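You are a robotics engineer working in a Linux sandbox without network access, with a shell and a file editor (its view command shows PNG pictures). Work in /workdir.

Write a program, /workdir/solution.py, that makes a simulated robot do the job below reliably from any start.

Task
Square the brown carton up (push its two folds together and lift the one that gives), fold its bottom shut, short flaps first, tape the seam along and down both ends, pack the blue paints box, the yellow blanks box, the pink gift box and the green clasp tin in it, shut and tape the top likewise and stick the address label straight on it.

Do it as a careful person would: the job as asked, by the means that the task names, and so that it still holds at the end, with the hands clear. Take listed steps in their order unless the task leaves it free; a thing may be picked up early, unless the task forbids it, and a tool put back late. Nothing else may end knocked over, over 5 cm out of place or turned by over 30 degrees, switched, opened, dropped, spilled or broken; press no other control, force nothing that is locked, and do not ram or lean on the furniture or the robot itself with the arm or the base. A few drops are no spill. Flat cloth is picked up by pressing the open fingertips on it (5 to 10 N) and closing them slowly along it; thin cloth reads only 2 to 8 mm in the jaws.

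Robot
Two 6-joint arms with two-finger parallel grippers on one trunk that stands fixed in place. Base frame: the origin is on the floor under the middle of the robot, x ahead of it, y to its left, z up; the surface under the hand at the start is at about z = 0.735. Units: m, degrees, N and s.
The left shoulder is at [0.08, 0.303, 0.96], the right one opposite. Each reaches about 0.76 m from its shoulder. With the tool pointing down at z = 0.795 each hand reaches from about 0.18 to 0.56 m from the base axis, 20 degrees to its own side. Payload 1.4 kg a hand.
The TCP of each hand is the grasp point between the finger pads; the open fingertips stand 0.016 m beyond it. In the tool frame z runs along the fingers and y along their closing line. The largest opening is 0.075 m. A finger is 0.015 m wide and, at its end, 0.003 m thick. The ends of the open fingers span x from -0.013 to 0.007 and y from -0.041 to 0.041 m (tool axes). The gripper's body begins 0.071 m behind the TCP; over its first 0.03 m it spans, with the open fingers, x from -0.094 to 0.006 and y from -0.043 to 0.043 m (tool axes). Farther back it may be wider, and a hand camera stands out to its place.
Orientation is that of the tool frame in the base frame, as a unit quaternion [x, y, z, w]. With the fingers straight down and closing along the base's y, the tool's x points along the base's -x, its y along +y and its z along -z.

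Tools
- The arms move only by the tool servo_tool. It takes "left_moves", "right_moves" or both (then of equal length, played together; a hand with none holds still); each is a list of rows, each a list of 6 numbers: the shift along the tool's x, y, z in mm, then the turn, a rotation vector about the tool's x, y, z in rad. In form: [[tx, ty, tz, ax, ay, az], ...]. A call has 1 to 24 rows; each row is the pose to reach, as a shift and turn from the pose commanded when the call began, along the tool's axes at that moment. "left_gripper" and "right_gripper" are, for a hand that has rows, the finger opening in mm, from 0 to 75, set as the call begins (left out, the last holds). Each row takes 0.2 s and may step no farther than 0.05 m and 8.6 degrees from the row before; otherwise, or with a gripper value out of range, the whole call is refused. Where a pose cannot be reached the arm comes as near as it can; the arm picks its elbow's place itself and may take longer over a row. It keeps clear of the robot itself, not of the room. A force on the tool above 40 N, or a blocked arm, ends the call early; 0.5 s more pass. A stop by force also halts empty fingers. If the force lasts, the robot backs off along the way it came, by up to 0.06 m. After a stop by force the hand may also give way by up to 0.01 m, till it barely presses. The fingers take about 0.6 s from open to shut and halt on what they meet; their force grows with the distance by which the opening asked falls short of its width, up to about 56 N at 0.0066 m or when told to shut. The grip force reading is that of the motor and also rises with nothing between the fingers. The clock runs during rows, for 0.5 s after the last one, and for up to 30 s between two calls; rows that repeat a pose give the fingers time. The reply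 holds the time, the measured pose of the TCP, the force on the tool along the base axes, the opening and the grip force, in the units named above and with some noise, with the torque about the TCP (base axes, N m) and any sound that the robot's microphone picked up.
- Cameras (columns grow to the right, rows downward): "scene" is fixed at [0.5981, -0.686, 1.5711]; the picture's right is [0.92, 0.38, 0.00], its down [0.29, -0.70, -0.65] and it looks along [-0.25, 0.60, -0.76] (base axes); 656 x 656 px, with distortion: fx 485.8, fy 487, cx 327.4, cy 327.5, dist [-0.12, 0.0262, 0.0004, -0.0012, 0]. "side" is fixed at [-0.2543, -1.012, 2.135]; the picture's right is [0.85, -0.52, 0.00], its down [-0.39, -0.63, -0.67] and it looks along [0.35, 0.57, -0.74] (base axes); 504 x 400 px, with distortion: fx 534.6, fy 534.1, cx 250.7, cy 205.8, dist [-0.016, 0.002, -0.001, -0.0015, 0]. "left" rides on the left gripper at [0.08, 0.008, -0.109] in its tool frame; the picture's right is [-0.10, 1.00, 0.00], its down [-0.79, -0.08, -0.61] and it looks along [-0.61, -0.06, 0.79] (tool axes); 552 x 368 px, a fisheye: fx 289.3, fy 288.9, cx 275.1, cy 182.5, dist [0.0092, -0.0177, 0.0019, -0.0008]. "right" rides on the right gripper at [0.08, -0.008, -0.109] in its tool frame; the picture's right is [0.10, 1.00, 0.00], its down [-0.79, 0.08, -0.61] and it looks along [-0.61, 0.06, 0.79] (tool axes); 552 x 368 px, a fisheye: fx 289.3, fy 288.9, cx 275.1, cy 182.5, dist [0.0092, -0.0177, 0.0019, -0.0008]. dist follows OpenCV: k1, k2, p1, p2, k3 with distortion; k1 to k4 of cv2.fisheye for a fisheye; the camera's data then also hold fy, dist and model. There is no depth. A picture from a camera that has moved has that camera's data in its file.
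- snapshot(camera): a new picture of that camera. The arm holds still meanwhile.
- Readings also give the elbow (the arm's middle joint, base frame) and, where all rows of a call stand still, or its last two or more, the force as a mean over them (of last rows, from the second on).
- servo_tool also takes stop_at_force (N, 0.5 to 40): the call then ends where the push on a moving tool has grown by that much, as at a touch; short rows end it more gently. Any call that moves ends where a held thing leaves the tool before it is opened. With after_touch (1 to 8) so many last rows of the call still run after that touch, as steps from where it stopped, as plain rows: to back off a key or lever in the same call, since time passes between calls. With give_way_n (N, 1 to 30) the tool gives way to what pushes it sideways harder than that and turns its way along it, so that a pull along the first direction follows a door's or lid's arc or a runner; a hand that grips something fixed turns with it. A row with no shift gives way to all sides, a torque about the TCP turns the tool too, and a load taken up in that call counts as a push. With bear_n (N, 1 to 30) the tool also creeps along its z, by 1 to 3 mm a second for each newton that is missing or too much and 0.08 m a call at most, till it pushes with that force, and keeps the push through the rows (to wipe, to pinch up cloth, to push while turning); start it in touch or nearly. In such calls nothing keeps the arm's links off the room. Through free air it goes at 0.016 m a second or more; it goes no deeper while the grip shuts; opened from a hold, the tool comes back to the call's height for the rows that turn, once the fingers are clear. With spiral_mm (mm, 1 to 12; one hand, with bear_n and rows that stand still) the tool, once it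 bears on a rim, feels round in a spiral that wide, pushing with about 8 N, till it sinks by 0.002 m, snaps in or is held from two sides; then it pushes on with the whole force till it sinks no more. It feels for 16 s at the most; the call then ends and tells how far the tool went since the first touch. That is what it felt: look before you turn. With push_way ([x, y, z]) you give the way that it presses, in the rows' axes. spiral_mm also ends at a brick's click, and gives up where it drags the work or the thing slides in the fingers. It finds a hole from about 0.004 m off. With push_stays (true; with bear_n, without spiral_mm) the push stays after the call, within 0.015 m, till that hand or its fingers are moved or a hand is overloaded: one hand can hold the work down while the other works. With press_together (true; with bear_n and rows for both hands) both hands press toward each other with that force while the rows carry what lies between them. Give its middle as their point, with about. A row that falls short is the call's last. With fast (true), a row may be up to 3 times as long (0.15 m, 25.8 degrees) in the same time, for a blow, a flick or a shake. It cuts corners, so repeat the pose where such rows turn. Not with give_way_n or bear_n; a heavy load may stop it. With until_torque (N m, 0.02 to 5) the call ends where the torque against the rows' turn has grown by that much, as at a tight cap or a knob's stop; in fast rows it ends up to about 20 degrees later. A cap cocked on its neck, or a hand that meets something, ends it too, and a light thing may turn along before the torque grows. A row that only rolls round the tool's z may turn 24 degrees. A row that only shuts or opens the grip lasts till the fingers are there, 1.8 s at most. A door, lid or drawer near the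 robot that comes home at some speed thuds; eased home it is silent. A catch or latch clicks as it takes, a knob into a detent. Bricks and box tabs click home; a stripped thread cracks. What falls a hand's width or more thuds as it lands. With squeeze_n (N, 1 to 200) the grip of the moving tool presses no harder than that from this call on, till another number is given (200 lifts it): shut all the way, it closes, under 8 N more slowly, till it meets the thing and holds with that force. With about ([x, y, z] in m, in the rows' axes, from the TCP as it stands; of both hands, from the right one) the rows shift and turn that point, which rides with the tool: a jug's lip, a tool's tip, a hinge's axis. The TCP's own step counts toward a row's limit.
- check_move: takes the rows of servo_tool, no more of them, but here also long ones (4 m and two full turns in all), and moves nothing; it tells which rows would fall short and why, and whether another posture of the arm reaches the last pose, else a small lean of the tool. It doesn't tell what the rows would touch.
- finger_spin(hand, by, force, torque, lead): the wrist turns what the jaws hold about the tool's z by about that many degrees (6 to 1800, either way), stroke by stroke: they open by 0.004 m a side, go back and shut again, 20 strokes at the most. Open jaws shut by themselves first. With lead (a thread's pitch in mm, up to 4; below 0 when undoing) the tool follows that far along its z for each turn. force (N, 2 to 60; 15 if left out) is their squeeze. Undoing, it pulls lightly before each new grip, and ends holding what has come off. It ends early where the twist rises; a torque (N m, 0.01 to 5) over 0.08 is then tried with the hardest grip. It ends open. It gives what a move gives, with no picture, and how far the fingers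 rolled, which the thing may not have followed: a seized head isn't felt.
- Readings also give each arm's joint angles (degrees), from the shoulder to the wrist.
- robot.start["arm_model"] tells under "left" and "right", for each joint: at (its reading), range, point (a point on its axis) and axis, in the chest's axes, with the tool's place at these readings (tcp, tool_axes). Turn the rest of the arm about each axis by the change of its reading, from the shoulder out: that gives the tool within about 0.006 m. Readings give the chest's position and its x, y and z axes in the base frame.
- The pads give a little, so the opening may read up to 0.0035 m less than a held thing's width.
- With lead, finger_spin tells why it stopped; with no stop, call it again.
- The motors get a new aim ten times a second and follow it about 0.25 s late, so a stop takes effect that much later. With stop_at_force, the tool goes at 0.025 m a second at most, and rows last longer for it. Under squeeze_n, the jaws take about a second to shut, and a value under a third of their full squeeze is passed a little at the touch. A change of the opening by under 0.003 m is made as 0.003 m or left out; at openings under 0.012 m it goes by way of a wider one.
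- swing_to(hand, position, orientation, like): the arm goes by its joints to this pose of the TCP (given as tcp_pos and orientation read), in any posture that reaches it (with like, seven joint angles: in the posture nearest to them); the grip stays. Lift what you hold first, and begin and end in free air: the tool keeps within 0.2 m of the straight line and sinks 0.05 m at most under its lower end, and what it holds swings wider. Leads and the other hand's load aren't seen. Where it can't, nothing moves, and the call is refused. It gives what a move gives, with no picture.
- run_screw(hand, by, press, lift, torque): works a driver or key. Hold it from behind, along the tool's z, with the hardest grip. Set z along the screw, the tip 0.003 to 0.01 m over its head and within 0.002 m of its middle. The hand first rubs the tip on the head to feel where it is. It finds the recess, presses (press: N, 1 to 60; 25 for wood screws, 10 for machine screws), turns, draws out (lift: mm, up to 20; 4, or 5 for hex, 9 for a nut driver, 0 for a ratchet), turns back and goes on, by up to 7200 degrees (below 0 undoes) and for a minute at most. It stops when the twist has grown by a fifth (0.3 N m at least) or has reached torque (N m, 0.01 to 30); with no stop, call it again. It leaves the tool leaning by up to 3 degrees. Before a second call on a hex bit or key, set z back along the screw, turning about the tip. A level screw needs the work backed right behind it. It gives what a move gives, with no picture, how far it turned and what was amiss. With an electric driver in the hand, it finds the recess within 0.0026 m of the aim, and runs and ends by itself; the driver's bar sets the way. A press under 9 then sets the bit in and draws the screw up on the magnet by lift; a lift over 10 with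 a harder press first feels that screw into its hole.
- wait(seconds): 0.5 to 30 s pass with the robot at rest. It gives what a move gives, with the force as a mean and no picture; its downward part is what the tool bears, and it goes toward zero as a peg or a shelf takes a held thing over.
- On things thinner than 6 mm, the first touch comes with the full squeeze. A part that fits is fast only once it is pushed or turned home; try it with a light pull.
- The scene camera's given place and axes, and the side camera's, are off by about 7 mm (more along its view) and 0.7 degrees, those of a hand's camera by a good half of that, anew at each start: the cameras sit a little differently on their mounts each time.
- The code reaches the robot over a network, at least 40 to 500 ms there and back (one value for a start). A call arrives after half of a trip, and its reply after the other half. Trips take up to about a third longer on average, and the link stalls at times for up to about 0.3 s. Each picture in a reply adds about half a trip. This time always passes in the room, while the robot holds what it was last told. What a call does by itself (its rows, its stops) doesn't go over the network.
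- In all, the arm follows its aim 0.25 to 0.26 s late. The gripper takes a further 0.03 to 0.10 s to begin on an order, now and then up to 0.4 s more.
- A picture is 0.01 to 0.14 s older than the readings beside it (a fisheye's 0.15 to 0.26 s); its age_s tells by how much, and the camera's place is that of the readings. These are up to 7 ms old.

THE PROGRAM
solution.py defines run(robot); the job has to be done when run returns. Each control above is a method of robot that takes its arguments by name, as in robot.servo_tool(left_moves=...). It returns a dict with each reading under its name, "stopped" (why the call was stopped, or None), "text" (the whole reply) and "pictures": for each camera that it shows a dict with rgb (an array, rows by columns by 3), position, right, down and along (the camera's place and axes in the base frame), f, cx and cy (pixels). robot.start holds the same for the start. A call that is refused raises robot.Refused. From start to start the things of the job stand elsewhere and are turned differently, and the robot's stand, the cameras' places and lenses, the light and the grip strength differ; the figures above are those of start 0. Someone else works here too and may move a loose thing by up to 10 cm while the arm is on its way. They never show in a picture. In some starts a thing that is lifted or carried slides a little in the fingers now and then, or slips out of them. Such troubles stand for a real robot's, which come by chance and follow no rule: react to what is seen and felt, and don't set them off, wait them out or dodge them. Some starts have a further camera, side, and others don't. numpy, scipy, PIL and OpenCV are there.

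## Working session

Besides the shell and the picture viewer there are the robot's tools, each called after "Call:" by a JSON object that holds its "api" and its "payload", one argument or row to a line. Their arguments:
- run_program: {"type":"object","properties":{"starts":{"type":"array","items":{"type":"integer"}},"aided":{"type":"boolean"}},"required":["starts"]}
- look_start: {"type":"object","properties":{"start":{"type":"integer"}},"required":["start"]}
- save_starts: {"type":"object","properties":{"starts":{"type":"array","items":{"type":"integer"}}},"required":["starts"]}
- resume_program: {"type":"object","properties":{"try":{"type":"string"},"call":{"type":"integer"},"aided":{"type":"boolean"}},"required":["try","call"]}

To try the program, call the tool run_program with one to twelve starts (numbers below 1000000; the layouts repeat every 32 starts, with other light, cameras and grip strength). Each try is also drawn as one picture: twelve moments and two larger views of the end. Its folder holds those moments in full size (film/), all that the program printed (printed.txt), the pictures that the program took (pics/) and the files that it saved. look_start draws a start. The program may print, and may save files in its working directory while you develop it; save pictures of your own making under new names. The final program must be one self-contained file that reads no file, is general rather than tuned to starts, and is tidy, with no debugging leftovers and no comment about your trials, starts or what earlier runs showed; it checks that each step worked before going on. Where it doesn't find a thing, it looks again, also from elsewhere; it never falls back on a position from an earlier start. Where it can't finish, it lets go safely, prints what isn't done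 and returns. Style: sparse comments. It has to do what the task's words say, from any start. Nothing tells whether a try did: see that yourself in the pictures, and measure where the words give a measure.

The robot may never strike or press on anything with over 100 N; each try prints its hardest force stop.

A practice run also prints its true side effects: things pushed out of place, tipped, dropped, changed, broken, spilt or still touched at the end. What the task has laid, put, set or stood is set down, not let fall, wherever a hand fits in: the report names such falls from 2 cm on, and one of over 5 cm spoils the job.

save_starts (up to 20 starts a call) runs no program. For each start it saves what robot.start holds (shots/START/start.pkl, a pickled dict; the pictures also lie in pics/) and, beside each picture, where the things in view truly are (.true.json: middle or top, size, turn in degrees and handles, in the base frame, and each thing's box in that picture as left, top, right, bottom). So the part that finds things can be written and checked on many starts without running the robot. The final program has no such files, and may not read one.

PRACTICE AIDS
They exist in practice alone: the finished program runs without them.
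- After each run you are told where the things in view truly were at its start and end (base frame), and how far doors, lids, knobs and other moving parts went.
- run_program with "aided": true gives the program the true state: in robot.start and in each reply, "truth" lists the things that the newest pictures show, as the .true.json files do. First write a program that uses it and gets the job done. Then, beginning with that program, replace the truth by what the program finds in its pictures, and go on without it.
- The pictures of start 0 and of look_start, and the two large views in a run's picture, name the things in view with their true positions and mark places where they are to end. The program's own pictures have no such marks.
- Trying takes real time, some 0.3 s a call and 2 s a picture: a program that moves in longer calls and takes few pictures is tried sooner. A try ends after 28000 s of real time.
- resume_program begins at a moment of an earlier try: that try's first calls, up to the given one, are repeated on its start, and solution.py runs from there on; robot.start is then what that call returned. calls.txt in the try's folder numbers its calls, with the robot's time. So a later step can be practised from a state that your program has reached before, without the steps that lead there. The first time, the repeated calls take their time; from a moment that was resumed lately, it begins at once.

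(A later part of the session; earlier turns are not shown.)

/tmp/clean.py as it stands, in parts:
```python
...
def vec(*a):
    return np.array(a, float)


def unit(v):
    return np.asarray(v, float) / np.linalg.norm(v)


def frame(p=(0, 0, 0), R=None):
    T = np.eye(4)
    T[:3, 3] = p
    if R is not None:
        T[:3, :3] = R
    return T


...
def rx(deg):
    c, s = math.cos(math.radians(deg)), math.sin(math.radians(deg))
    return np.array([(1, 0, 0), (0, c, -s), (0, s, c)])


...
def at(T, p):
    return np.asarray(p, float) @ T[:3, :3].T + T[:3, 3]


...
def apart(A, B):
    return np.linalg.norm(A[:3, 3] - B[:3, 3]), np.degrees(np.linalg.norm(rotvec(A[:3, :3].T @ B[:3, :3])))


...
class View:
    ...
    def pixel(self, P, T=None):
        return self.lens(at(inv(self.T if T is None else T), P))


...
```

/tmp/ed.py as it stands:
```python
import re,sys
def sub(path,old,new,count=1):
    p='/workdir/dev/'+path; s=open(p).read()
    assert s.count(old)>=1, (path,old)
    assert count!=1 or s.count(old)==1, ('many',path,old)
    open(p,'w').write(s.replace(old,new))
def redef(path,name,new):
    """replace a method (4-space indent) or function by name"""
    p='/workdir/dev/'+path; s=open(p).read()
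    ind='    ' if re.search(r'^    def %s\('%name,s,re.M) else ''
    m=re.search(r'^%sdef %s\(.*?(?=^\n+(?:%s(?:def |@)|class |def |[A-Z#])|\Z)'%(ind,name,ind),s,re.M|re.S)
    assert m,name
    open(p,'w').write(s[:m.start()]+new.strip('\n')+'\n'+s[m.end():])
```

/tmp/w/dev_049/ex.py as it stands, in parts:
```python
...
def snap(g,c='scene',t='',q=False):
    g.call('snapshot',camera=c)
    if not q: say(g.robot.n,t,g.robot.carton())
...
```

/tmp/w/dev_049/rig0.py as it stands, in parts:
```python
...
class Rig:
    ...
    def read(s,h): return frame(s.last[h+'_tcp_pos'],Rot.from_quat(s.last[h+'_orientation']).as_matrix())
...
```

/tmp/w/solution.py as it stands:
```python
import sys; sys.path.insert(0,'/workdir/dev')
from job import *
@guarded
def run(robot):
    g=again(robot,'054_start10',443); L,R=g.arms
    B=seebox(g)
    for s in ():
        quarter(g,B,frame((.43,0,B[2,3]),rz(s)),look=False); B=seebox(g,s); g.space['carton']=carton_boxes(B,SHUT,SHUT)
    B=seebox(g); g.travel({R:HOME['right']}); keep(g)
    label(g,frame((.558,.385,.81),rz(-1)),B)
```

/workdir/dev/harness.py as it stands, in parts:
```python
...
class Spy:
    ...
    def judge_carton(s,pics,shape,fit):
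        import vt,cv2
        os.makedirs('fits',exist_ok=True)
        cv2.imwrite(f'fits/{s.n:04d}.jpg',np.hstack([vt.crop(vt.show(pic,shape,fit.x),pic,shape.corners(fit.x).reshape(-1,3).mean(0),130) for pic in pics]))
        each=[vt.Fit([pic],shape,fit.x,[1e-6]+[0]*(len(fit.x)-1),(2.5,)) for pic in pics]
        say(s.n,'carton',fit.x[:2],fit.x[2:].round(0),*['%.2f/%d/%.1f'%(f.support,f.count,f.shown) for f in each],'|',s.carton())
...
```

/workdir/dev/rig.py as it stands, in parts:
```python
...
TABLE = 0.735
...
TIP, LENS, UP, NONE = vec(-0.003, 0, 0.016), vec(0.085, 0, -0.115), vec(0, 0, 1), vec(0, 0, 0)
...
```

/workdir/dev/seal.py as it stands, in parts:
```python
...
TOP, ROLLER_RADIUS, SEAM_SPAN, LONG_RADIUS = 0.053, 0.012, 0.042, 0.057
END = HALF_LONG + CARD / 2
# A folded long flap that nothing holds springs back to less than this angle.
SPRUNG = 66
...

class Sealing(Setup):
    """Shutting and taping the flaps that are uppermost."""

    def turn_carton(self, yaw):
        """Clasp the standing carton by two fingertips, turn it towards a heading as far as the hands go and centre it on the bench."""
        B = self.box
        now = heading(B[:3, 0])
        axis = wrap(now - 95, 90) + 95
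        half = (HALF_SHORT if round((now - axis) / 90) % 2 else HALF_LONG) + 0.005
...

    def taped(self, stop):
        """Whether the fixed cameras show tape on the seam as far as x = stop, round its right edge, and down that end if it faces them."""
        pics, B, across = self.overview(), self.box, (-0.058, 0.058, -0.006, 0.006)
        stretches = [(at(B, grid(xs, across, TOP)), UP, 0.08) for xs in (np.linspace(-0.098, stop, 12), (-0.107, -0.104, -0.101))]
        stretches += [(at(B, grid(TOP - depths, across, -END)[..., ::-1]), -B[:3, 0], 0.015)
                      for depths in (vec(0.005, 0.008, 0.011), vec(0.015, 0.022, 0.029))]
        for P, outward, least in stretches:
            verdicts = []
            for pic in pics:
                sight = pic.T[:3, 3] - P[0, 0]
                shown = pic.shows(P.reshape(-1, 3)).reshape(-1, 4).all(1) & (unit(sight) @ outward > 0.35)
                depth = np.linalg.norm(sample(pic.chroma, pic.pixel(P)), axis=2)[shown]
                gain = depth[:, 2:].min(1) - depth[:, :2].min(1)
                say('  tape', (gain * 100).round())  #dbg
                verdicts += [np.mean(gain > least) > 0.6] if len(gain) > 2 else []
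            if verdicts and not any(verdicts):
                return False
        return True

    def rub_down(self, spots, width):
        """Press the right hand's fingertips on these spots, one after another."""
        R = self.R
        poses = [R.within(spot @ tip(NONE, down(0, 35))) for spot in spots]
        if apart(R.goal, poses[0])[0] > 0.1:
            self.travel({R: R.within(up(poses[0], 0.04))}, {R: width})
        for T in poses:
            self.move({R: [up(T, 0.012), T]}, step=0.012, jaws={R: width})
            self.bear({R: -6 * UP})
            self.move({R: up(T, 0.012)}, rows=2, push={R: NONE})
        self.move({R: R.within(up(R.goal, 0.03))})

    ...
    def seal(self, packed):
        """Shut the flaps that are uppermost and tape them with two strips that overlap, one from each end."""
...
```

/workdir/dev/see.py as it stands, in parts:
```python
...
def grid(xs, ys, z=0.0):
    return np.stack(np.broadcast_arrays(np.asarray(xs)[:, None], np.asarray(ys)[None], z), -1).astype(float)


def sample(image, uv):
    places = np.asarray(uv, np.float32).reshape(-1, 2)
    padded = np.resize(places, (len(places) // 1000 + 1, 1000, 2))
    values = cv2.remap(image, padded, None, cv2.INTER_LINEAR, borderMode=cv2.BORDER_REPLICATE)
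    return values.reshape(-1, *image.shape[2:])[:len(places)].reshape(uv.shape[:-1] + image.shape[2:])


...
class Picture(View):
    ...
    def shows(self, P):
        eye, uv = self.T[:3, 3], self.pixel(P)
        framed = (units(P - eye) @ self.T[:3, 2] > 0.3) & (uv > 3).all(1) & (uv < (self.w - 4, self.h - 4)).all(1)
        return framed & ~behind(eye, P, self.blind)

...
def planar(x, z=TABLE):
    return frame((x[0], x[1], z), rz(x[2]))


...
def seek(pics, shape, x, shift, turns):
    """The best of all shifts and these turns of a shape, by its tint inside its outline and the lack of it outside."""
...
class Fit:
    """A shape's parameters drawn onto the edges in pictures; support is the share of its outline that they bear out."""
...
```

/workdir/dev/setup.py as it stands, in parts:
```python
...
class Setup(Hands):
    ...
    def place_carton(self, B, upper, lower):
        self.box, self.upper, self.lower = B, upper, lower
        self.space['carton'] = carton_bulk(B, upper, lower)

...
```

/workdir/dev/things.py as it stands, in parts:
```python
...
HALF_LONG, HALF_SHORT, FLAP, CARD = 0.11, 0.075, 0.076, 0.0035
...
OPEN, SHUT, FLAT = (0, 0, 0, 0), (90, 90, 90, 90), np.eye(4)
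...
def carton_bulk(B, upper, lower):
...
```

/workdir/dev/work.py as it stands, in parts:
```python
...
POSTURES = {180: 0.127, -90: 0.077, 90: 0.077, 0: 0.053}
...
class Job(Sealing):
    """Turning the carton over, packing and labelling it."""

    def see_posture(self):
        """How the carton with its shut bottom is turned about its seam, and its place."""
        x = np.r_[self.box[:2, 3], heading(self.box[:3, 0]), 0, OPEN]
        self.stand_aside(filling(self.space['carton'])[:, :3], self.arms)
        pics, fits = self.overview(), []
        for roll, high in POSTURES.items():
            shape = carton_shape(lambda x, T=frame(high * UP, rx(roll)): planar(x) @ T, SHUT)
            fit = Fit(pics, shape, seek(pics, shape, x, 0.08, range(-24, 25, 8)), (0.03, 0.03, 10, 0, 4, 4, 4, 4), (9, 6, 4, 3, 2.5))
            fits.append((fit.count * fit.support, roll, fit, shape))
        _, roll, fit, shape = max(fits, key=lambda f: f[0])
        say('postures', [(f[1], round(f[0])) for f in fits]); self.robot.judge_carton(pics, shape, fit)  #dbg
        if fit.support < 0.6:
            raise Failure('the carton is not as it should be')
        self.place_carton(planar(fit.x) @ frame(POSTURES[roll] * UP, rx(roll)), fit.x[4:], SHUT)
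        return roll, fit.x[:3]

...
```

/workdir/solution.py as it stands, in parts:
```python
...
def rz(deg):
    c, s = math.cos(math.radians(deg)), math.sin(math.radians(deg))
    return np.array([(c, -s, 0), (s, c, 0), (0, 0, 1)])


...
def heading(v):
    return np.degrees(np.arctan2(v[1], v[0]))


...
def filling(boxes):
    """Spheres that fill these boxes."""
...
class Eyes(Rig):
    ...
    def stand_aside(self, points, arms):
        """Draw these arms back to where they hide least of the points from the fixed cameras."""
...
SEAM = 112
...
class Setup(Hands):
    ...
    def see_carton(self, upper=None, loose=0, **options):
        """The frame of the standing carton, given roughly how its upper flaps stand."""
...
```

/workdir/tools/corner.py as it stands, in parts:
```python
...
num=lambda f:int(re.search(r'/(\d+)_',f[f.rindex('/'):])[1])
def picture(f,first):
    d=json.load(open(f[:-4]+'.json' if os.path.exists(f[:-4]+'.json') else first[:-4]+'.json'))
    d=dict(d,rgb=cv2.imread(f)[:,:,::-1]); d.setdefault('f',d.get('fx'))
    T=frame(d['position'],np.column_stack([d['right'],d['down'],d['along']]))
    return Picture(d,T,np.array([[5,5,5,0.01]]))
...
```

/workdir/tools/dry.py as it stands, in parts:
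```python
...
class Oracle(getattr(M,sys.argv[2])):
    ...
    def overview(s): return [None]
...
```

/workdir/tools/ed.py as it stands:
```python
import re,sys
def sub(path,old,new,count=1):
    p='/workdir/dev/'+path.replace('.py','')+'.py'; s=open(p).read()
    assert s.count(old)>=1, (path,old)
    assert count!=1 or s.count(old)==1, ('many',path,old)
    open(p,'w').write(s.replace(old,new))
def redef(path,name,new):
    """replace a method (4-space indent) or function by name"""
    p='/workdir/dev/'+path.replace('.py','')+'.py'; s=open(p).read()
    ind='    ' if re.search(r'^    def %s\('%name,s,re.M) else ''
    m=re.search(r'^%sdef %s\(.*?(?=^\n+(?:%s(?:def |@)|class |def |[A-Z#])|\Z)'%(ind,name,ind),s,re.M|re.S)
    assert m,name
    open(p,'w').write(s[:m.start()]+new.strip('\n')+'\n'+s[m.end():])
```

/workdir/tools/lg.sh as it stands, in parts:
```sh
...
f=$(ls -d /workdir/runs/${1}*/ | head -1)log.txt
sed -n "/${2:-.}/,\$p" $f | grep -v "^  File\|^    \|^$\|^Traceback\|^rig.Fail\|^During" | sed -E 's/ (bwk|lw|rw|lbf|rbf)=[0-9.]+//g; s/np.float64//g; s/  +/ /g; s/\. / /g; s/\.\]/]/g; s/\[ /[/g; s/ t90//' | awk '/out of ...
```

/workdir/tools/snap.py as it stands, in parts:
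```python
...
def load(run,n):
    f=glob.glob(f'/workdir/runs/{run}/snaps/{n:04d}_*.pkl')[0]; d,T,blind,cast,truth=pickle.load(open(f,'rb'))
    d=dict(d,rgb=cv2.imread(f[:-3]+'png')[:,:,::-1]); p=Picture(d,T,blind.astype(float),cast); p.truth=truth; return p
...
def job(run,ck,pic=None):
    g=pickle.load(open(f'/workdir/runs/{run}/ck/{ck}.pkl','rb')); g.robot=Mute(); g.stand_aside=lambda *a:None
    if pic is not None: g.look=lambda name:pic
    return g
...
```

View /tmp/s.png

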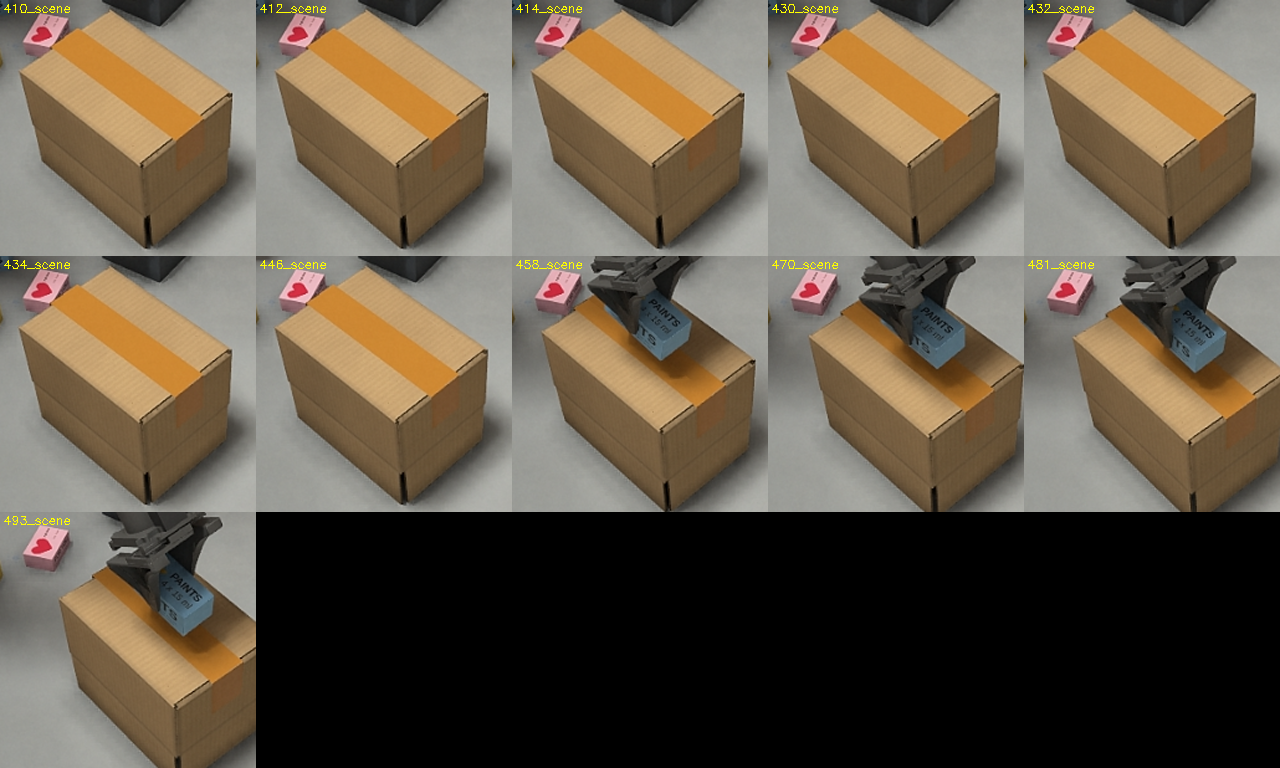

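View /tmp/e.png

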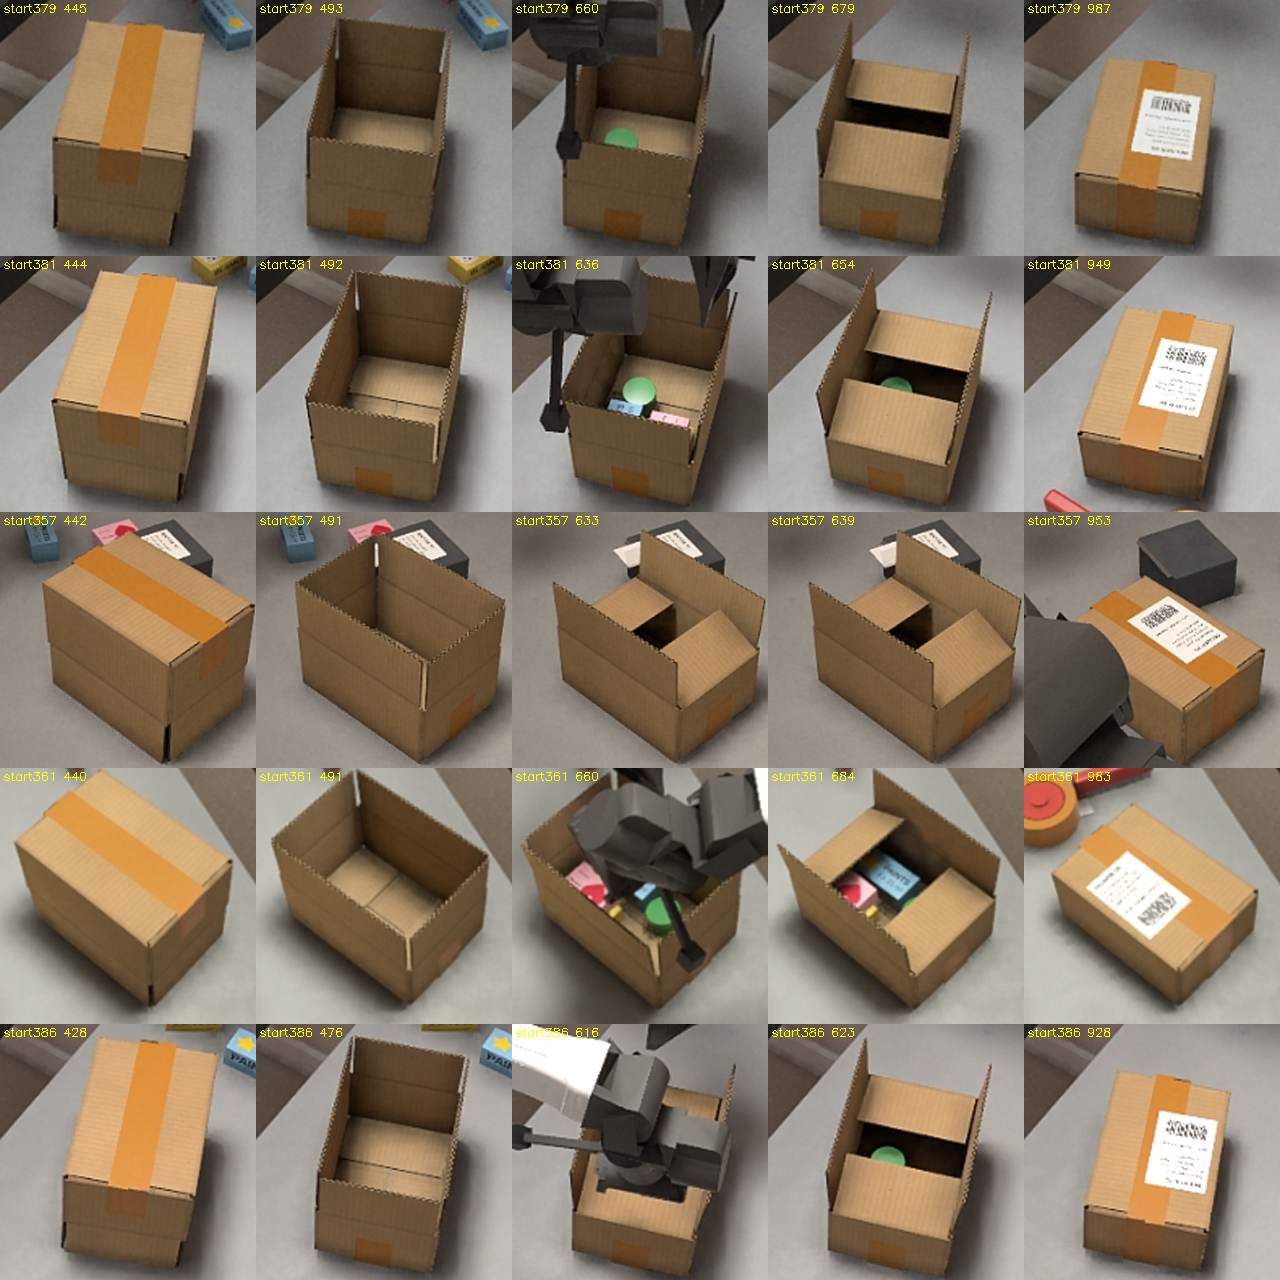

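```bash
cd /workdir; grep -h "^postures" runs/10[3-69]_*/log.txt | head -24; python3 - <<'EOF'
exec(open('tools/ed.py').read())
src=open('dev/seal.py').read()
a=src.index('    def taped(self, stop):'); b=src.index('    def rub_down(')
src=src[:a]+'''    def taped(self, stop):
        """Whether the fixed cameras show tape on the seam as far as x = stop, round its right edge, and down that end if it faces them."""
        pics, B = self.overview(), self.box
        stretches = [(at(B, grid(xs, ACROSS, TOP)), UP, 0.08) for xs in (np.linspace(-0.098, stop, 12), (-0.107, -0.104, -0.101))]
        stretches += [(at(B, grid(TOP - depths, ACROSS, -END)[..., ::-1]), -B[:3, 0], 0.015)
                      for depths in (vec(0.005, 0.008, 0.011), vec(0.015, 0.022, 0.029))]
        return all(max(tape_shares(pics, *stretch), default=1) > 0.6 for stretch in stretches)

'''+src[b:]
src=src.replace('''class Sealing(Setup):''','''def tape_shares(pics, P, outward, least):
    """For each picture that shows these rows of points, the share of them that are deeper in colour on the seam than beside it."""
    for pic in pics:
        shown = pic.shows(P.reshape(-1, 3)).reshape(-1, 4).all(1) & (unit(pic.T[:3, 3] - P[0, 0]) @ outward > 0.35)
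        depth = np.linalg.norm(sample(pic.chroma, pic.pixel(P)), axis=2)[shown]
        if len(depth) > 2:
            yield np.mean(depth[:, 2:].min(1) - depth[:, :2].min(1) > least)


class Sealing(Setup):''')
src=src.replace("END = HALF_LONG + CARD / 2\n","END, ACROSS = HALF_LONG + CARD / 2, (-0.058, 0.058, -0.006, 0.006)\n")
open('dev/seal.py','w').write(src)
sub('work','''        pics, fits = self.overview(), []
''','''        pics, fits = self.overview(), {}
''')
sub('work','''            fit = Fit(pics, shape, seek(pics, shape, x, 0.08, range(-24, 25, 8)), (0.03, 0.03, 10, 0, 4, 4, 4, 4), (9, 6, 4, 3, 2.5))
            fits.append((fit.count * fit.support, roll, fit, shape))
        _, roll, fit, shape = max(fits, key=lambda f: f[0])
        say('postures', [(f[1], round(f[0])) for f in fits]); self.robot.judge_carton(pics, shape, fit)  #dbg
''','''            fits[roll] = Fit(pics, shape, seek(pics, shape, x, 0.08, range(-24, 25, 8)), (0.03, 0.03, 10, 0, 4, 4, 4, 4), (9, 6, 4, 3, 2.5))
        roll = max(fits, key=lambda roll: fits[roll].count * fits[roll].support)
        # The outline is much the same either way up; the tape tells them apart.
        seam = at(planar(fits[180].x, TABLE + POSTURES[180]), grid(np.linspace(-0.09, 0.09, 12), ACROSS, TOP))
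        say('postures', roll, [(r, round(f.count * f.support), round(f.support, 2)) for r, f in fits.items()], [np.round(list(tape_shares(pics, seam, UP, t)), 2) for t in (0.08, 0.12, 0.16)])  #dbg
        if roll == 0 and min(tape_shares(pics, seam, UP, 0.12), default=0) > 0.8:
            roll = 180
        fit = fits[roll]
''')
EOF
cat > tools/posttest.py <<'EOF'
exec(open('/workdir/tools/corner.py').read().split('for run in')[0])
for run in sys.argv[1:]:
    files=sorted(glob.glob(f'/workdir/runs/{run}/pics/*_scene.png'),key=num); ns=[num(f) for f in files]
    side=sorted(glob.glob(f'/workdir/runs/{run}/pics/*_side.png'),key=num); st=2 if side else 1
    ends=[i+2 for i in range(1,len(ns)-3) if ns[i]-ns[i-1]>=36 and ns[i+1]-ns[i]==st and ns[i+2]-ns[i+1]==st and ns[i+3]-ns[i+2]>10 and ns[i]>200]
    for i in (ends[1]+1,ends[1]+3):
        g=Job.__new__(Job); g.box=planar((0.43,0,112),TABLE+0.127); g.space={'carton':carton_bulk(g.box,OPEN,OPEN)}; g.arms=[]; g.stand_aside=lambda *a:None
        pics=[picture(files[i],files[0])]+[picture(f,side[0]) for f in side if num(f)==ns[i]+1]
        for use in (pics,pics[:1])[:len(pics)]:
            g.overview=lambda:use; print(run[-3:],ns[i],len(use),end=' ')
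            try: print('   ->',g.see_posture()[0],flush=True)
            except Failure as e: print('   ->',e)
            g.box=planar((0.43,0,112),TABLE+0.127)
EOF
export OMP_NUM_THREADS=1; for b in 112 113; do (timeout 100 python3 tools/posttest.py $(ls runs | grep "^${b}_") > /tmp/p$b.txt 2>&1 &); done; timeout 100 python3 tools/posttest.py 114_start380 114_start379 114_start381 114_start357 114_start361 114_start386 > /tmp/p114.txt 2>&1; sleep 2; cat /tmp/p114.txt /tmp/p113.txt /tmp/p112.txt | sed 's/array//g;s/np.float64//g;s/postures//;s/(-90[^[]*(0,/(0,/' | paste - - | cut -c1-170
```

```text
postures [(180, 229), (-90, 65), (90, 86), (0, 182)]
postures [(180, 133), (-90, 253), (90, 229), (0, 114)]
postures [(180, 183), (-90, 58), (90, 88), (0, 248)]
postures [(180, 204), (-90, 92), (90, 83), (0, 169)]
postures [(180, 117), (-90, 235), (90, 176), (0, 93)]
postures [(180, 156), (-90, 72), (90, 73), (0, 233)]
postures [(180, 261), (-90, 71), (90, 81), (0, 177)]
postures [(180, 97), (-90, 244), (90, 189), (0, 119)]
postures [(180, 191), (-90, 85), (90, 66), (0, 254)]
postures [(180, 165), (-90, 116), (90, 122), (0, 146)]
postures [(180, 77), (-90, 165), (90, 108), (0, 118)]
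postures [(180, 149), (-90, 118), (90, 120), (0, 192)]
postures [(180, 168), (-90, 29), (90, 59), (0, 125)]
postures [(180, 72), (-90, 183), (90, 149), (0, 108)]
postures [(180, 142), (-90, 35), (90, 59), (0, 173)]
postures [(180, 203), (-90, 78), (90, 81), (0, 156)]
postures [(180, 126), (-90, 194), (90, 162), (0, 117)]
postures [(180, 168), (-90, 73), (90, 66), (0, 214)]
postures [(180, 204), (-90, 40), (90, 76), (0, 157)]
postures [(180, 62), (-90, 195), (90, 151), (0, 38)]
postures [(180, 168), (-90, 62), (90, 116), (0, 224)]
postures [(180, 235), (-90, 117), (90, 87), (0, 169)]
postures [(180, 89), (-90, 213), (90, 199), (0, 70)]
postures [(180, 175), (-90, 115), (90, 138), (0, 234)]
380 430 2  180 [(180, 123, (0.65)), (0, 79, (0.52))] [([1., 1.]), ([1., 1.]), ([1., 1.])]	   -> 180
380 430 1  180 [(180, 154, (0.93)), (0, 104, (0.77))] [([1.]), ([1.]), ([1.])]	   -> 180
380 434 2  180 [(180, 123, (0.65)), (0, 78, (0.52))] [([1., 1.]), ([1., 1.]), ([1., 1.])]	   -> 180
380 434 1  180 [(180, 154, (0.93)), (0, 104, (0.77))] [([1.]), ([1.]), ([1.])]	   -> 180
379 465 2  180 [(180, 194, (0.85)), (0, 108, (0.64))] [([1., 1.]), ([1., 1.]), ([1., 1.])]	   -> 180
379 465 1  180 [(180, 118, (0.93)), (0, 84, (0.76))] [([1.]), ([1.]), ([1.])]	   -> 180
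379 493 2  180 [(180, 153, (0.76)), (0, 143, (0.73))] [([0.  , 0.25]), ([0.  , 0.08]), ([0.  , 0.08])]	   -> 180
379 493 1  0 [(180, 86, (0.8)), (0, 117, (0.88))] [([0.]), ([0.]), ([0.])]	   -> 0
381 464 2  180 [(180, 238, (0.86)), (0, 181, (0.78))] [([1., 1.]), ([1., 1.]), ([1., 1.])]	   -> 180
381 464 1  0 [(180, 95, (0.74)), (0, 99, (0.77))] [([1.]), ([1.]), ([1.])]	   -> 180
381 492 2  180 [(180, 207, (0.81)), (0, 193, (0.8))] [([0.25, 0.33]), ([0.17, 0.33]), ([0.17, 0.17])]	   -> 180
381 492 1  0 [(180, 100, (0.75)), (0, 105, (0.8))] [([0.17]), ([0.08]), ([0.08])]	   -> 0
357 460 2  -90 [(180, 37, (0.35)), (0, 63, (0.48))] [([0.92, 1.  ]), ([0.92, 1.  ]), ([0.92, 1.  ])]	   -> the carton is not as it should be
357 460 1  180 [(180, 134, (0.86)), (0, 97, (0.75))] [([1.]), ([1.]), ([1.])]	   -> 180
357 487 2  0 [(180, 68, (0.49)), (0, 90, (0.57))] [([0.25, 1.  ]), ([0.17, 1.  ]), ([0.08, 1.  ])]	   -> the carton is not as it should be
357 487 1  0 [(180, 105, (0.77)), (0, 144, (0.92))] [([0.25]), ([0.17]), ([0.08])]	   -> 0
361 456 2  0 [(180, 99, (0.64)), (0, 117, (0.68))] [([1., 1.]), ([1., 1.]), ([1., 1.])]	   -> 180
361 456 1  0 [(180, 98, (0.79)), (0, 107, (0.83))] [([1.]), ([1.]), ([1.])]	   -> 180
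361 487 2  0 [(180, 81, (0.58)), (0, 175, (0.83))] [([0.75, 0.08]), ([0.75, 0.08]), ([0.75, 0.  ])]	   -> 0
361 487 1  0 [(180, 83, (0.73)), (0, 132, (0.92))] [([0.75]), ([0.75]), ([0.67])]	   -> 0
386 448 2  180 [(180, 188, (0.86)), (0, 112, (0.66))] [([1., 1.]), ([1., 1.]), ([1., 1.])]	   -> 180
386 448 1  0 [(180, 71, (0.72)), (0, 78, (0.74))] [([1.]), ([1.]), ([1.])]	   -> 180
386 476 2  0 [(180, 153, (0.77)), (0, 196, (0.87))] [([0.  , 0.25]), ([0.  , 0.17]), ([0.  , 0.08])]	   -> 0
386 476 1  180 [(180, 65, (0.69)), (0, 60, (0.66))] [([0.]), ([0.]), ([0.])]	   -> 180
366 438 2  180 [(180, 145, (0.82)), (0, 122, (0.73))] [([1., 1.]), ([1., 1.]), ([1., 1.])]	   -> 180
366 438 1  180 [(180, 77, (0.8)), (0, 64, (0.72))] [([1.]), ([1.]), ([1.])]	   -> 180
366 465 2  0 [(180, 105, (0.68)), (0, 154, (0.86))] [([0.5 , 0.08]), ([0.42, 0.08]), ([0.33, 0.08])]	   -> 0
366 465 1  0 [(180, 23, (0.43)), (0, 60, (0.71))] [([0.33]), ([0.25]), ([0.17])]	   -> 0
370 488 2  180 [(180, 97, (0.62)), (0, 82, (0.58))] [([1., 1.]), ([1., 1.]), ([1., 1.])]	   -> 180
370 488 1  180 [(180, 81, (0.7)), (0, 80, (0.71))] [([1.]), ([1.]), ([1.])]	   -> 180
370 516 2  0 [(180, 58, (0.48)), (0, 113, (0.69))] [([0.5 , 0.58]), ([0.08, 0.17]), ([0.08, 0.08])]	   -> 0
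370 516 1  0 [(180, 84, (0.72)), (0, 128, (0.9))] [([0.5]), ([0.08]), ([0.08])]	   -> 0
373 486 2  180 [(180, 106, (0.65)), (0, 86, (0.6))] [([1., 1.]), ([1., 1.]), ([1., 1.])]	   -> 180
373 486 1  180 [(180, 108, (0.77)), (0, 87, (0.71))] [([1.]), ([1.]), ([1.])]	   -> 180
373 515 2  0 [(180, 72, (0.54)), (0, 143, (0.77))] [([0.08, 0.08]), ([0.08, 0.08]), ([0.08, 0.08])]	   -> 0
373 515 1  0 [(180, 70, (0.62)), (0, 151, (0.94))] [([0.08]), ([0.08]), ([0.08])]	   -> 0
374 475 2  180 [(180, 180, (0.9)), (0, 134, (0.76))] [([1., 1.]), ([1., 1.]), ([1., 1.])]	   -> 180
374 475 1  180 [(180, 109, (0.96)), (0, 78, (0.76))] [([1.]), ([1.]), ([1.])]	   -> 180
374 502 2  0 [(180, 183, (0.85)), (0, 198, (0.88))] [([0.5 , 0.08]), ([0.42, 0.08]), ([0.33, 0.08])]	   -> 0
374 502 1  0 [(180, 76, (0.78)), (0, 126, (0.94))] [([0.5]), ([0.42]), ([0.33])]	   -> 0
375 438 2  180 [(180, 121, (0.68)), (0, 94, (0.59))] [([1., 1.]), ([1., 1.]), ([1., 1.])]	   -> 180
375 438 1  180 [(180, 102, (0.92)), (0, 70, (0.71))] [([1.]), ([1.]), ([1.])]	   -> 180
375 466 2  0 [(180, 66, (0.5)), (0, 102, (0.62))] [([0.83, 0.17]), ([0.83, 0.  ]), ([0.67, 0.  ])]	   -> 0
375 466 1  0 [(180, 76, (0.8)), (0, 85, (0.84))] [([0.5]), ([0.33]), ([0.33])]	   -> 0
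376 448 2  0 [(180, 53, (0.47)), (0, 96, (0.61))] [([1.  , 0.33]), ([1.  , 0.25]), ([1.  , 0.25])]	   -> 0
376 448 1  -90 [(180, 56, (0.6)), (0, 88, (0.76))] [([1.]), ([1.]), ([1.])]	   -> -90
376 474 2  0 [(180, 55, (0.48)), (0, 84, (0.55))] [([0.83, 0.33]), ([0.83, 0.33]), ([0.83, 0.33])]	   -> the carton is not as it should be
376 474 1  0 [(180, 71, (0.68)), (0, 98, (0.79))] [([0.92]), ([0.83]), ([0.75])]	   -> 180
352 456 2  180 [(180, 150, (0.8)), (0, 100, (0.66))] [([1.  , 0.83]), ([1.  , 0.83]), ([1.  , 0.83])]	   -> 180
352 456 1  180 [(180, 149, (0.94)), (0, 96, (0.77))] [([1.]), ([1.]), ([1.])]	   -> 180
352 484 2  0 [(180, 128, (0.73)), (0, 148, (0.81))] [([0.58, 0.75]), ([0.5 , 0.42]), ([0.33, 0.33])]	   -> 0
352 484 1  0 [(180, 113, (0.82)), (0, 150, (0.97))] [([0.58]), ([0.5]), ([0.33])]	   -> 0
353 467 2  180 [(180, 201, (0.85)), (0, 151, (0.74))] [([1., 1.]), ([1., 1.]), ([1., 1.])]	   -> 180
353 467 1  180 [(180, 156, (0.93)), (0, 101, (0.75))] [([1.]), ([1.]), ([1.])]	   -> 180
353 494 2  0 [(180, 141, (0.7)), (0, 215, (0.88))] [([0.33, 0.5 ]), ([0.25, 0.25]), ([0.25, 0.17])]	   -> 0
353 494 1  0 [(180, 106, (0.76)), (0, 154, (0.93))] [([0.33]), ([0.25]), ([0.25])]	   -> 0
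354 436 2  180 [(180, 93, (0.65)), (0, 60, (0.5))] [([1., 1.]), ([1., 1.]), ([1., 1.])]	   -> 180
354 436 1  180 [(180, 118, (0.94)), (0, 85, (0.76))] [([1.]), ([1.]), ([1.])]	   -> 180
354 464 2  0 [(180, 60, (0.52)), (0, 81, (0.58))] [([0.5 , 0.92]), ([0.5 , 0.92]), ([0.33, 0.75])]	   -> the carton is not as it should be
354 464 1  0 [(180, 51, (0.63)), (0, 114, (0.9))] [([0.58]), ([0.58]), ([0.42])]	   -> 0
360 489 2  180 [(180, 226, (0.9)), (0, 157, (0.76))] [([1., 1.]), ([1., 1.]), ([1., 1.])]	   -> 180
360 489 1  180 [(180, 147, (0.91)), (0, 92, (0.72))] [([1.]), ([1.]), ([1.])]	   -> 180
360 517 2  0 [(180, 146, (0.73)), (0, 193, (0.84))] [([0.67, 0.25]), ([0.08, 0.08]), ([0.08, 0.08])]	   -> 0
360 517 1  0 [(180, 89, (0.71)), (0, 119, (0.82))] [([0.67]), ([0.08]), ([0.08])]	   -> 0
362 418 2  180 [(180, 184, (0.82)), (0, 159, (0.75))] [([1., 1.]), ([1., 1.]), ([1., 1.])]	   -> 180
362 418 1  180 [(180, 117, (0.82)), (0, 90, (0.73))] [([1.]), ([1.]), ([1.])]	   -> 180
362 445 2  0 [(180, 142, (0.72)), (0, 217, (0.88))] [([0.67, 0.08]), ([0.58, 0.08]), ([0.5 , 0.08])]	   -> 0
362 445 1  0 [(180, 82, (0.69)), (0, 122, (0.84))] [([0.67]), ([0.58]), ([0.5])]	   -> 0
364 449 2  180 [(180, 183, (0.8)), (0, 133, (0.67))] [([1., 1.]), ([1., 1.]), ([1., 1.])]	   -> 180
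364 449 1  180 [(180, 125, (0.85)), (0, 115, (0.8))] [([1.]), ([1.]), ([1.])]	   -> 180
364 476 2  0 [(180, 136, (0.69)), (0, 202, (0.84))] [([0.17, 0.  ]), ([0.17, 0.  ]), ([0.08, 0.  ])]	   -> 0
364 476 1  0 [(180, 121, (0.83)), (0, 159, (0.94))] [([0.17]), ([0.17]), ([0.08])]	   -> 0
```

```bash
cd /workdir; python3 - <<'EOF'
import re
s=open('dev/work.py').read()
a=s.index('        # The outline is much the same either way up'); b=s.index('        fit = fits[roll]\n')
s=s[:a]+'''        if roll in (0, 180):
            # The outline is much the same either way up; the tape tells them apart.
            seam = at(planar(fits[180].x, TABLE + POSTURES[180]), grid(np.linspace(-0.09, 0.09, 12), ACROSS, TOP))
            share = np.mean(list(tape_shares(pics, seam, UP, 0.12)) or [0.75])
            roll = 180 if share > (0.55 if self.bottom_up else 0.95) else 0
'''+s[b:]
s=s.replace('''        self.place_carton(planar(fit.x) @ frame(POSTURES[roll] * UP, rx(roll)), fit.x[4:], SHUT)
''','''        self.bottom_up = roll == 180
        self.place_carton(planar(fit.x) @ frame(POSTURES[roll] * UP, rx(roll)), fit.x[4:], SHUT)
''')
s=s.replace('''    """Turning the carton over, packing and labelling it."""
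''','''    """Turning the carton over, packing and labelling it."""

    bottom_up = True
''')
open('dev/work.py','w').write(s)
t=open('tools/posttest.py').read()
t=t.replace("g.overview=lambda:use;","g.overview=lambda:use; g.bottom_up=i==ends[1]+1;").replace("print(run[-3:],ns[i],len(use),end=' ')","print(run[-3:],'up' if g.bottom_up else 'dn',len(use),end=' ')").replace("print('   ->',e)","print('   -> low')")
open('tools/posttest.py','w').write(t)
EOF
export OMP_NUM_THREADS=1; for b in 112 113; do (timeout 100 python3 tools/posttest.py $(ls runs | grep "^${b}_") > /tmp/p$b.txt 2>&1 &); done; (python3 tools/dry.py work Job "$(cat /tmp/all.txt)" 28 > /tmp/d1.txt 2>&1 &) ; timeout 100 python3 tools/posttest.py $(ls runs | grep "^114_") > /tmp/p114.txt 2>&1; sleep 3; cat /tmp/p114.txt /tmp/p113.txt /tmp/p112.txt | paste - - - - | sed 's/   / /g' | cut -c1-120; cut -c1-200 /tmp/d1.txt; sed -n '/def see_posture/,/return roll/p' dev/work.py
cat > /tmp/tt2.py <<'EOF'
exec(open('/workdir/tools/snap.py').read())
import re
for run in sys.argv[1:]:
    lines=open(f'/workdir/runs/{run}/log.txt').read().split('\n'); cks=glob.glob(f'/workdir/runs/{run}/ck/*.pkl'); g=job(run,os.path.basename(sorted(cks)[-1])[:-4]); g.bottom_up=True; res=[]
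    g.box=planar((0.43,0,112))
    for i,l in enumerate(lines):
        if l.startswith('postures'):
            n=int(lines[i+1].split()[0]); k=len(g.watching)
            ns=sorted(int(os.path.basename(f)[:4]) for f in glob.glob(f'/workdir/runs/{run}/snaps/*.pkl') if int(os.path.basename(f)[:4])<=n)[-k:]
            g.overview=lambda:[load(run,j) for j in ns]; res.append(g.see_posture()[0]); g.box=planar((0.43,0,98))
    print(run,k,res,flush=True)
EOF
timeout 40 python3 /tmp/tt2.py 106_start293 106_start294 106_start303 106_start306 106_start314 109_start326 109_start327 109_start333 109_start335 103_start248 103_start260; timeout 20 python3 tools/tapedtest.py 106_start293 109_start327;  python3 tools/corner.py 112_start354 | cut -c1-16 | paste - -; python3 tools/build.py clean
```

```text
357 up 2  -> low	357 up 1  -> 180	357 dn 2  -> low	357 dn 1  -> 0
361 up 2  -> 180	361 up 1  -> 180	361 dn 2  -> 0	361 dn 1  -> 0
379 up 2  -> 180	379 up 1  -> 180	379 dn 2  -> 0	379 dn 1  -> 0
380 up 2  -> 180	380 up 1  -> 180	380 dn 2  -> 180	380 dn 1  -> 180
381 up 2  -> 180	381 up 1  -> 180	381 dn 2  -> 0	381 dn 1  -> 0
386 up 2  -> 180	386 up 1  -> 180	386 dn 2  -> 0	386 dn 1  -> 0
366 up 2  -> 180	366 up 1  -> 180	366 dn 2  -> 0	366 dn 1  -> 0
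370 up 2  -> 180	370 up 1  -> 180	370 dn 2  -> 0	370 dn 1  -> 0
373 up 2  -> 180	373 up 1  -> 180	373 dn 2  -> 0	373 dn 1  -> 0
374 up 2  -> 180	374 up 1  -> 180	374 dn 2  -> 0	374 dn 1  -> 0
375 up 2  -> 180	375 up 1  -> 180	375 dn 2  -> 0	375 dn 1  -> 0
376 up 2  -> low	376 up 1  -> -90	376 dn 2  -> low	376 dn 1  -> 0
352 up 2  -> 180	352 up 1  -> 180	352 dn 2  -> 0	352 dn 1  -> 0
353 up 2  -> 180	353 up 1  -> 180	353 dn 2  -> 0	353 dn 1  -> 0
354 up 2  -> 180	354 up 1  -> 180	354 dn 2  -> low	354 dn 1  -> 0
360 up 2  -> 180	360 up 1  -> 180	360 dn 2  -> 0	360 dn 1  -> 0
362 up 2  -> 180	362 up 1  -> 180	362 dn 2  -> 0	362 dn 1  -> 0
364 up 2  -> 180	364 up 1  -> 180	364 dn 2  -> 0	364 dn 1  -> 0
28 1032s/28s shut_short:l:arm=-18 shut_short:r:arm=-18 peel_label:l:fixed=-7 
    def see_posture(self):
        """How the carton with its shut bottom is turned about its seam, and its place."""
        x = np.r_[self.box[:2, 3], heading(self.box[:3, 0]), 0, OPEN]
        self.stand_aside(filling(self.space['carton'])[:, :3], self.arms)
        pics, fits = self.overview(), {}
        for roll, high in POSTURES.items():
            shape = carton_shape(lambda x, T=frame(high * UP, rx(roll)): planar(x) @ T, SHUT)
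            fits[roll] = Fit(pics, shape, seek(pics, shape, x, 0.08, range(-24, 25, 8)), (0.03, 0.03, 10, 0, 4, 4, 4, 4), (9, 6, 4, 3, 2.5))
        roll = max(fits, key=lambda roll: fits[roll].count * fits[roll].support)
        if roll in (0, 180):
            # The outline is much the same either way up; the tape tells them apart.
            seam = at(planar(fits[180].x, TABLE + POSTURES[180]), grid(np.linspace(-0.09, 0.09, 12), ACROSS, TOP))
            share = np.mean(list(tape_shares(pics, seam, UP, 0.12)) or [0.75])
            roll = 180 if share > (0.55 if self.bottom_up else 0.95) else 0
        fit = fits[roll]
        if fit.support < 0.6:
            raise Failure('the carton is not as it should be')
        self.bottom_up = roll == 180
        self.place_carton(planar(fit.x) @ frame(POSTURES[roll] * UP, rx(roll)), fit.x[4:], SHUT)
        return roll, fit.x[:3]
106_start293 2 [180, -90, 0]
106_start293 [(323, [1, 1]), (435, [1, 1]), (713, [1, 1]), (825, [1, 1])]
109_start327 [(295, [1, 1]), (404, [1, 1]), (677, [1, 1]), (785, [1, 1])]
354 307 0.127 0.	   taped True
354 420 0.127 0.	   taped True
354 692 0.053 0.	   taped False
354 752 0.053 0.	   taped False
354 870 0.053 0.	   taped True
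unused: []
twice: {'LIES', 'SHAPES', 'BULK'} lines 2380 longest 155
Traceback (most recent call last):
  File "/tmp/tt2.py", line 10, in <module>
    g.overview=lambda:[load(run,j) for j in ns]; res.append(g.see_posture()[0]); g.box=planar((0.43,0,98))
                                                            ~~~~~~~~~~~~~^^
  File "/workdir/dev/work.py", line 29, in see_posture
    self.stand_aside(filling(self.space['carton'])[:, :3], self.arms)
                             ~~~~~~~~~~^^^^^^^^^^
KeyError: 'carton'
```

```bash
cd /workdir; python3 - <<'EOF'
s=open('dev/work.py').read()
def rep(a,b):
    global s
    assert s.count(a)==1,a
    s=s.replace(a,b)
rep("    bottom_up = True\n","    posture = None\n")
rep('''        x = np.r_[self.box[:2, 3], heading(self.box[:3, 0]), 0, OPEN]
        self.stand_aside(filling(self.space['carton'])[:, :3], self.arms)
        pics, fits = self.overview(), {}
''','''        self.stand_aside(filling(self.space['carton'])[:, :3], self.arms)
        if self.posture is None:
            B, self.posture = self.see_carton(), 180
            return 180, np.r_[B[:2, 3], heading(B[:3, 0])]
        x = np.r_[self.box[:2, 3], heading(self.box[:3, 0]), 0, OPEN]
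        pics, fits = self.overview(), {}
''')
rep("(0.55 if self.bottom_up else 0.95)","(0.55 if self.posture == 180 else 0.95)")
rep("        self.bottom_up = roll == 180\n","        self.posture = roll\n")
open('dev/work.py','w').write(s)
EOF
grep -n "posture" dev/*.py tools/dry.py | grep -v "^dev/work.py" | cut -c1-140
cat > /tmp/tt2.py <<'EOF'
exec(open('/workdir/tools/snap.py').read())
import re
for run in sys.argv[1:]:
    lines=open(f'/workdir/runs/{run}/log.txt').read().split('\n'); res=[]
    ck=[l.split()[2] for l in lines if l.startswith('== checkpoint') and 'taping the bottom' in l][0]; g=job(run,ck)
    for i,l in enumerate(lines):
        if l.startswith('postures'):
            n=int(lines[i+1].split()[0]); k=len(g.watching)
            ns=sorted(int(os.path.basename(f)[:4]) for f in glob.glob(f'/workdir/runs/{run}/snaps/*.pkl') if int(os.path.basename(f)[:4])<=n)[-k:]
            g.overview=lambda:[load(run,j) for j in ns]; r,x=g.see_posture(); res.append((r,x.round(3).tolist(),lines[i+1][11:33])); g.box=frame(g.bench[:3,3],rz(98 if r==180 else SEAM))
    print(run,k,*res,flush=True)
EOF
export OMP_NUM_THREADS=1; (timeout 40 python3 /tmp/tt2.py 109_start326 109_start327 109_start333 109_start335 103_start248 103_start260 > /tmp/q.txt 2>&1 &); (python3 tools/dry.py work Job "$(cat /tmp/all.txt)" 28 > /tmp/d1.txt 2>&1 &); timeout 40 python3 /tmp/tt2.py 106_start293 106_start294 106_start303 106_start306 106_start314 2>&1 | cut -c1-220; sleep 6; cut -c1-220 /tmp/q.txt /tmp/d1.txt; python3 tools/build.py clean; cp solution.py old/clean_115.py; mkdir -p old/dev15; cp dev/*.py old/dev15; diff old/clean_113.py solution.py | grep -c .; python3 -c "import solution"
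```

```text
dev/hands.py:243:        """Slide a thing that cannot be grasped where it is under a fingertip, in another posture if it does not follow."""
106_start293 2 (180, [0.433, -0.001, 112.277], '[ 0.433 -0.   ] [112. ') (-90, [0.43, 0.002, 98.458], '[0.43  0.002] [98.  0.') (0, [0.439, -0.009, 113.095], '[ 0.439 -0.009] [113. ')
106_start294 2 (180, [0.431, -0.002, 112.038], '[0.43  0.001] [112.   ') (-90, [0.433, 0.002, 97.23], '[0.433 0.002] [97.  0.') (0, [0.443, -0.01, 112.732], '[ 0.443 -0.01 ] [113. ')
106_start303 2 (180, [0.43, -0.001, 112.518], '[ 0.43  -0.001] [112. ') (-90, [0.431, 0.005, 98.537], '[0.431 0.005] [99.  0.') (0, [0.43, -0.004, 115.371], '[ 0.43  -0.004] [115. ')
106_start306 2 (180, [0.435, -0.004, 113.058], '[ 0.435 -0.003] [113. ') (-90, [0.43, 0.002, 98.07], '[0.43  0.002] [98.  0.') (0, [0.427, -0.004, 114.408], '[ 0.427 -0.004] [114. ')
106_start314 2 (180, [0.433, 0.001, 111.612], '[0.433 0.002] [112.   ') (-90, [0.428, 0.003, 98.558], '[0.428 0.003] [99.  0.') (0, [0.438, -0.007, 113.628], '[ 0.438 -0.007] [114. ')
109_start326 2 (180, [0.429, 0.001, 112.575], '[0.429 0.001] [113.   ') (-90, [0.431, 0.003, 96.609], '[0.431 0.003] [97.  0.') (0, [0.442, -0.007, 112.226], '[ 0.442 -0.007] [112. ')
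109_start327 2 (180, [0.433, -0.001, 111.453], '[ 0.433 -0.001] [111. ') (-90, [0.43, 0.003, 94.041], '[0.43  0.003] [94.  0.') (0, [0.427, -0.002, 111.859], '[ 0.427 -0.002] [112. ')
109_start333 2 (180, [0.433, -0.004, 112.049], '[ 0.433 -0.003] [112. ') (-90, [0.433, 0.004, 99.345], '[0.433 0.004] [99.  0.') (0, [0.44, -0.006, 112.51], '[ 0.44  -0.006] [113. ')
109_start335 2 (180, [0.435, -0.003, 113.333], '[ 0.434 -0.001] [113. ') (-90, [0.432, 0.003, 98.38], '[0.432 0.003] [98.  0.') (0, [0.44, -0.008, 114.736], '[ 0.44  -0.008] [115. ')
103_start248 2 (180, [0.433, -0.001, 111.046], '[ 0.433 -0.   ] [111. ') (-90, [0.433, 0.003, 96.109], '[0.433 0.003] [96.  0.') (0, [0.441, -0.01, 111.818], '[ 0.441 -0.01 ] [112. ')
103_start260 2 (180, [0.484, -0.016, 111.055], '[ 0.484 -0.016] [111. ') (-90, [0.48, 0.006, 95.682], '[0.48  0.006] [96.  0.') (0, [0.479, -0.006, 111.532], '[ 0.479 -0.006] [112. ')
28 1032s/16s shut_short:l:arm=-18 shut_short:r:arm=-18 peel_label:l:fixed=-7 
unused: []
twice: {'SHAPES', 'LIES', 'BULK'} lines 2383 longest 155
64
```

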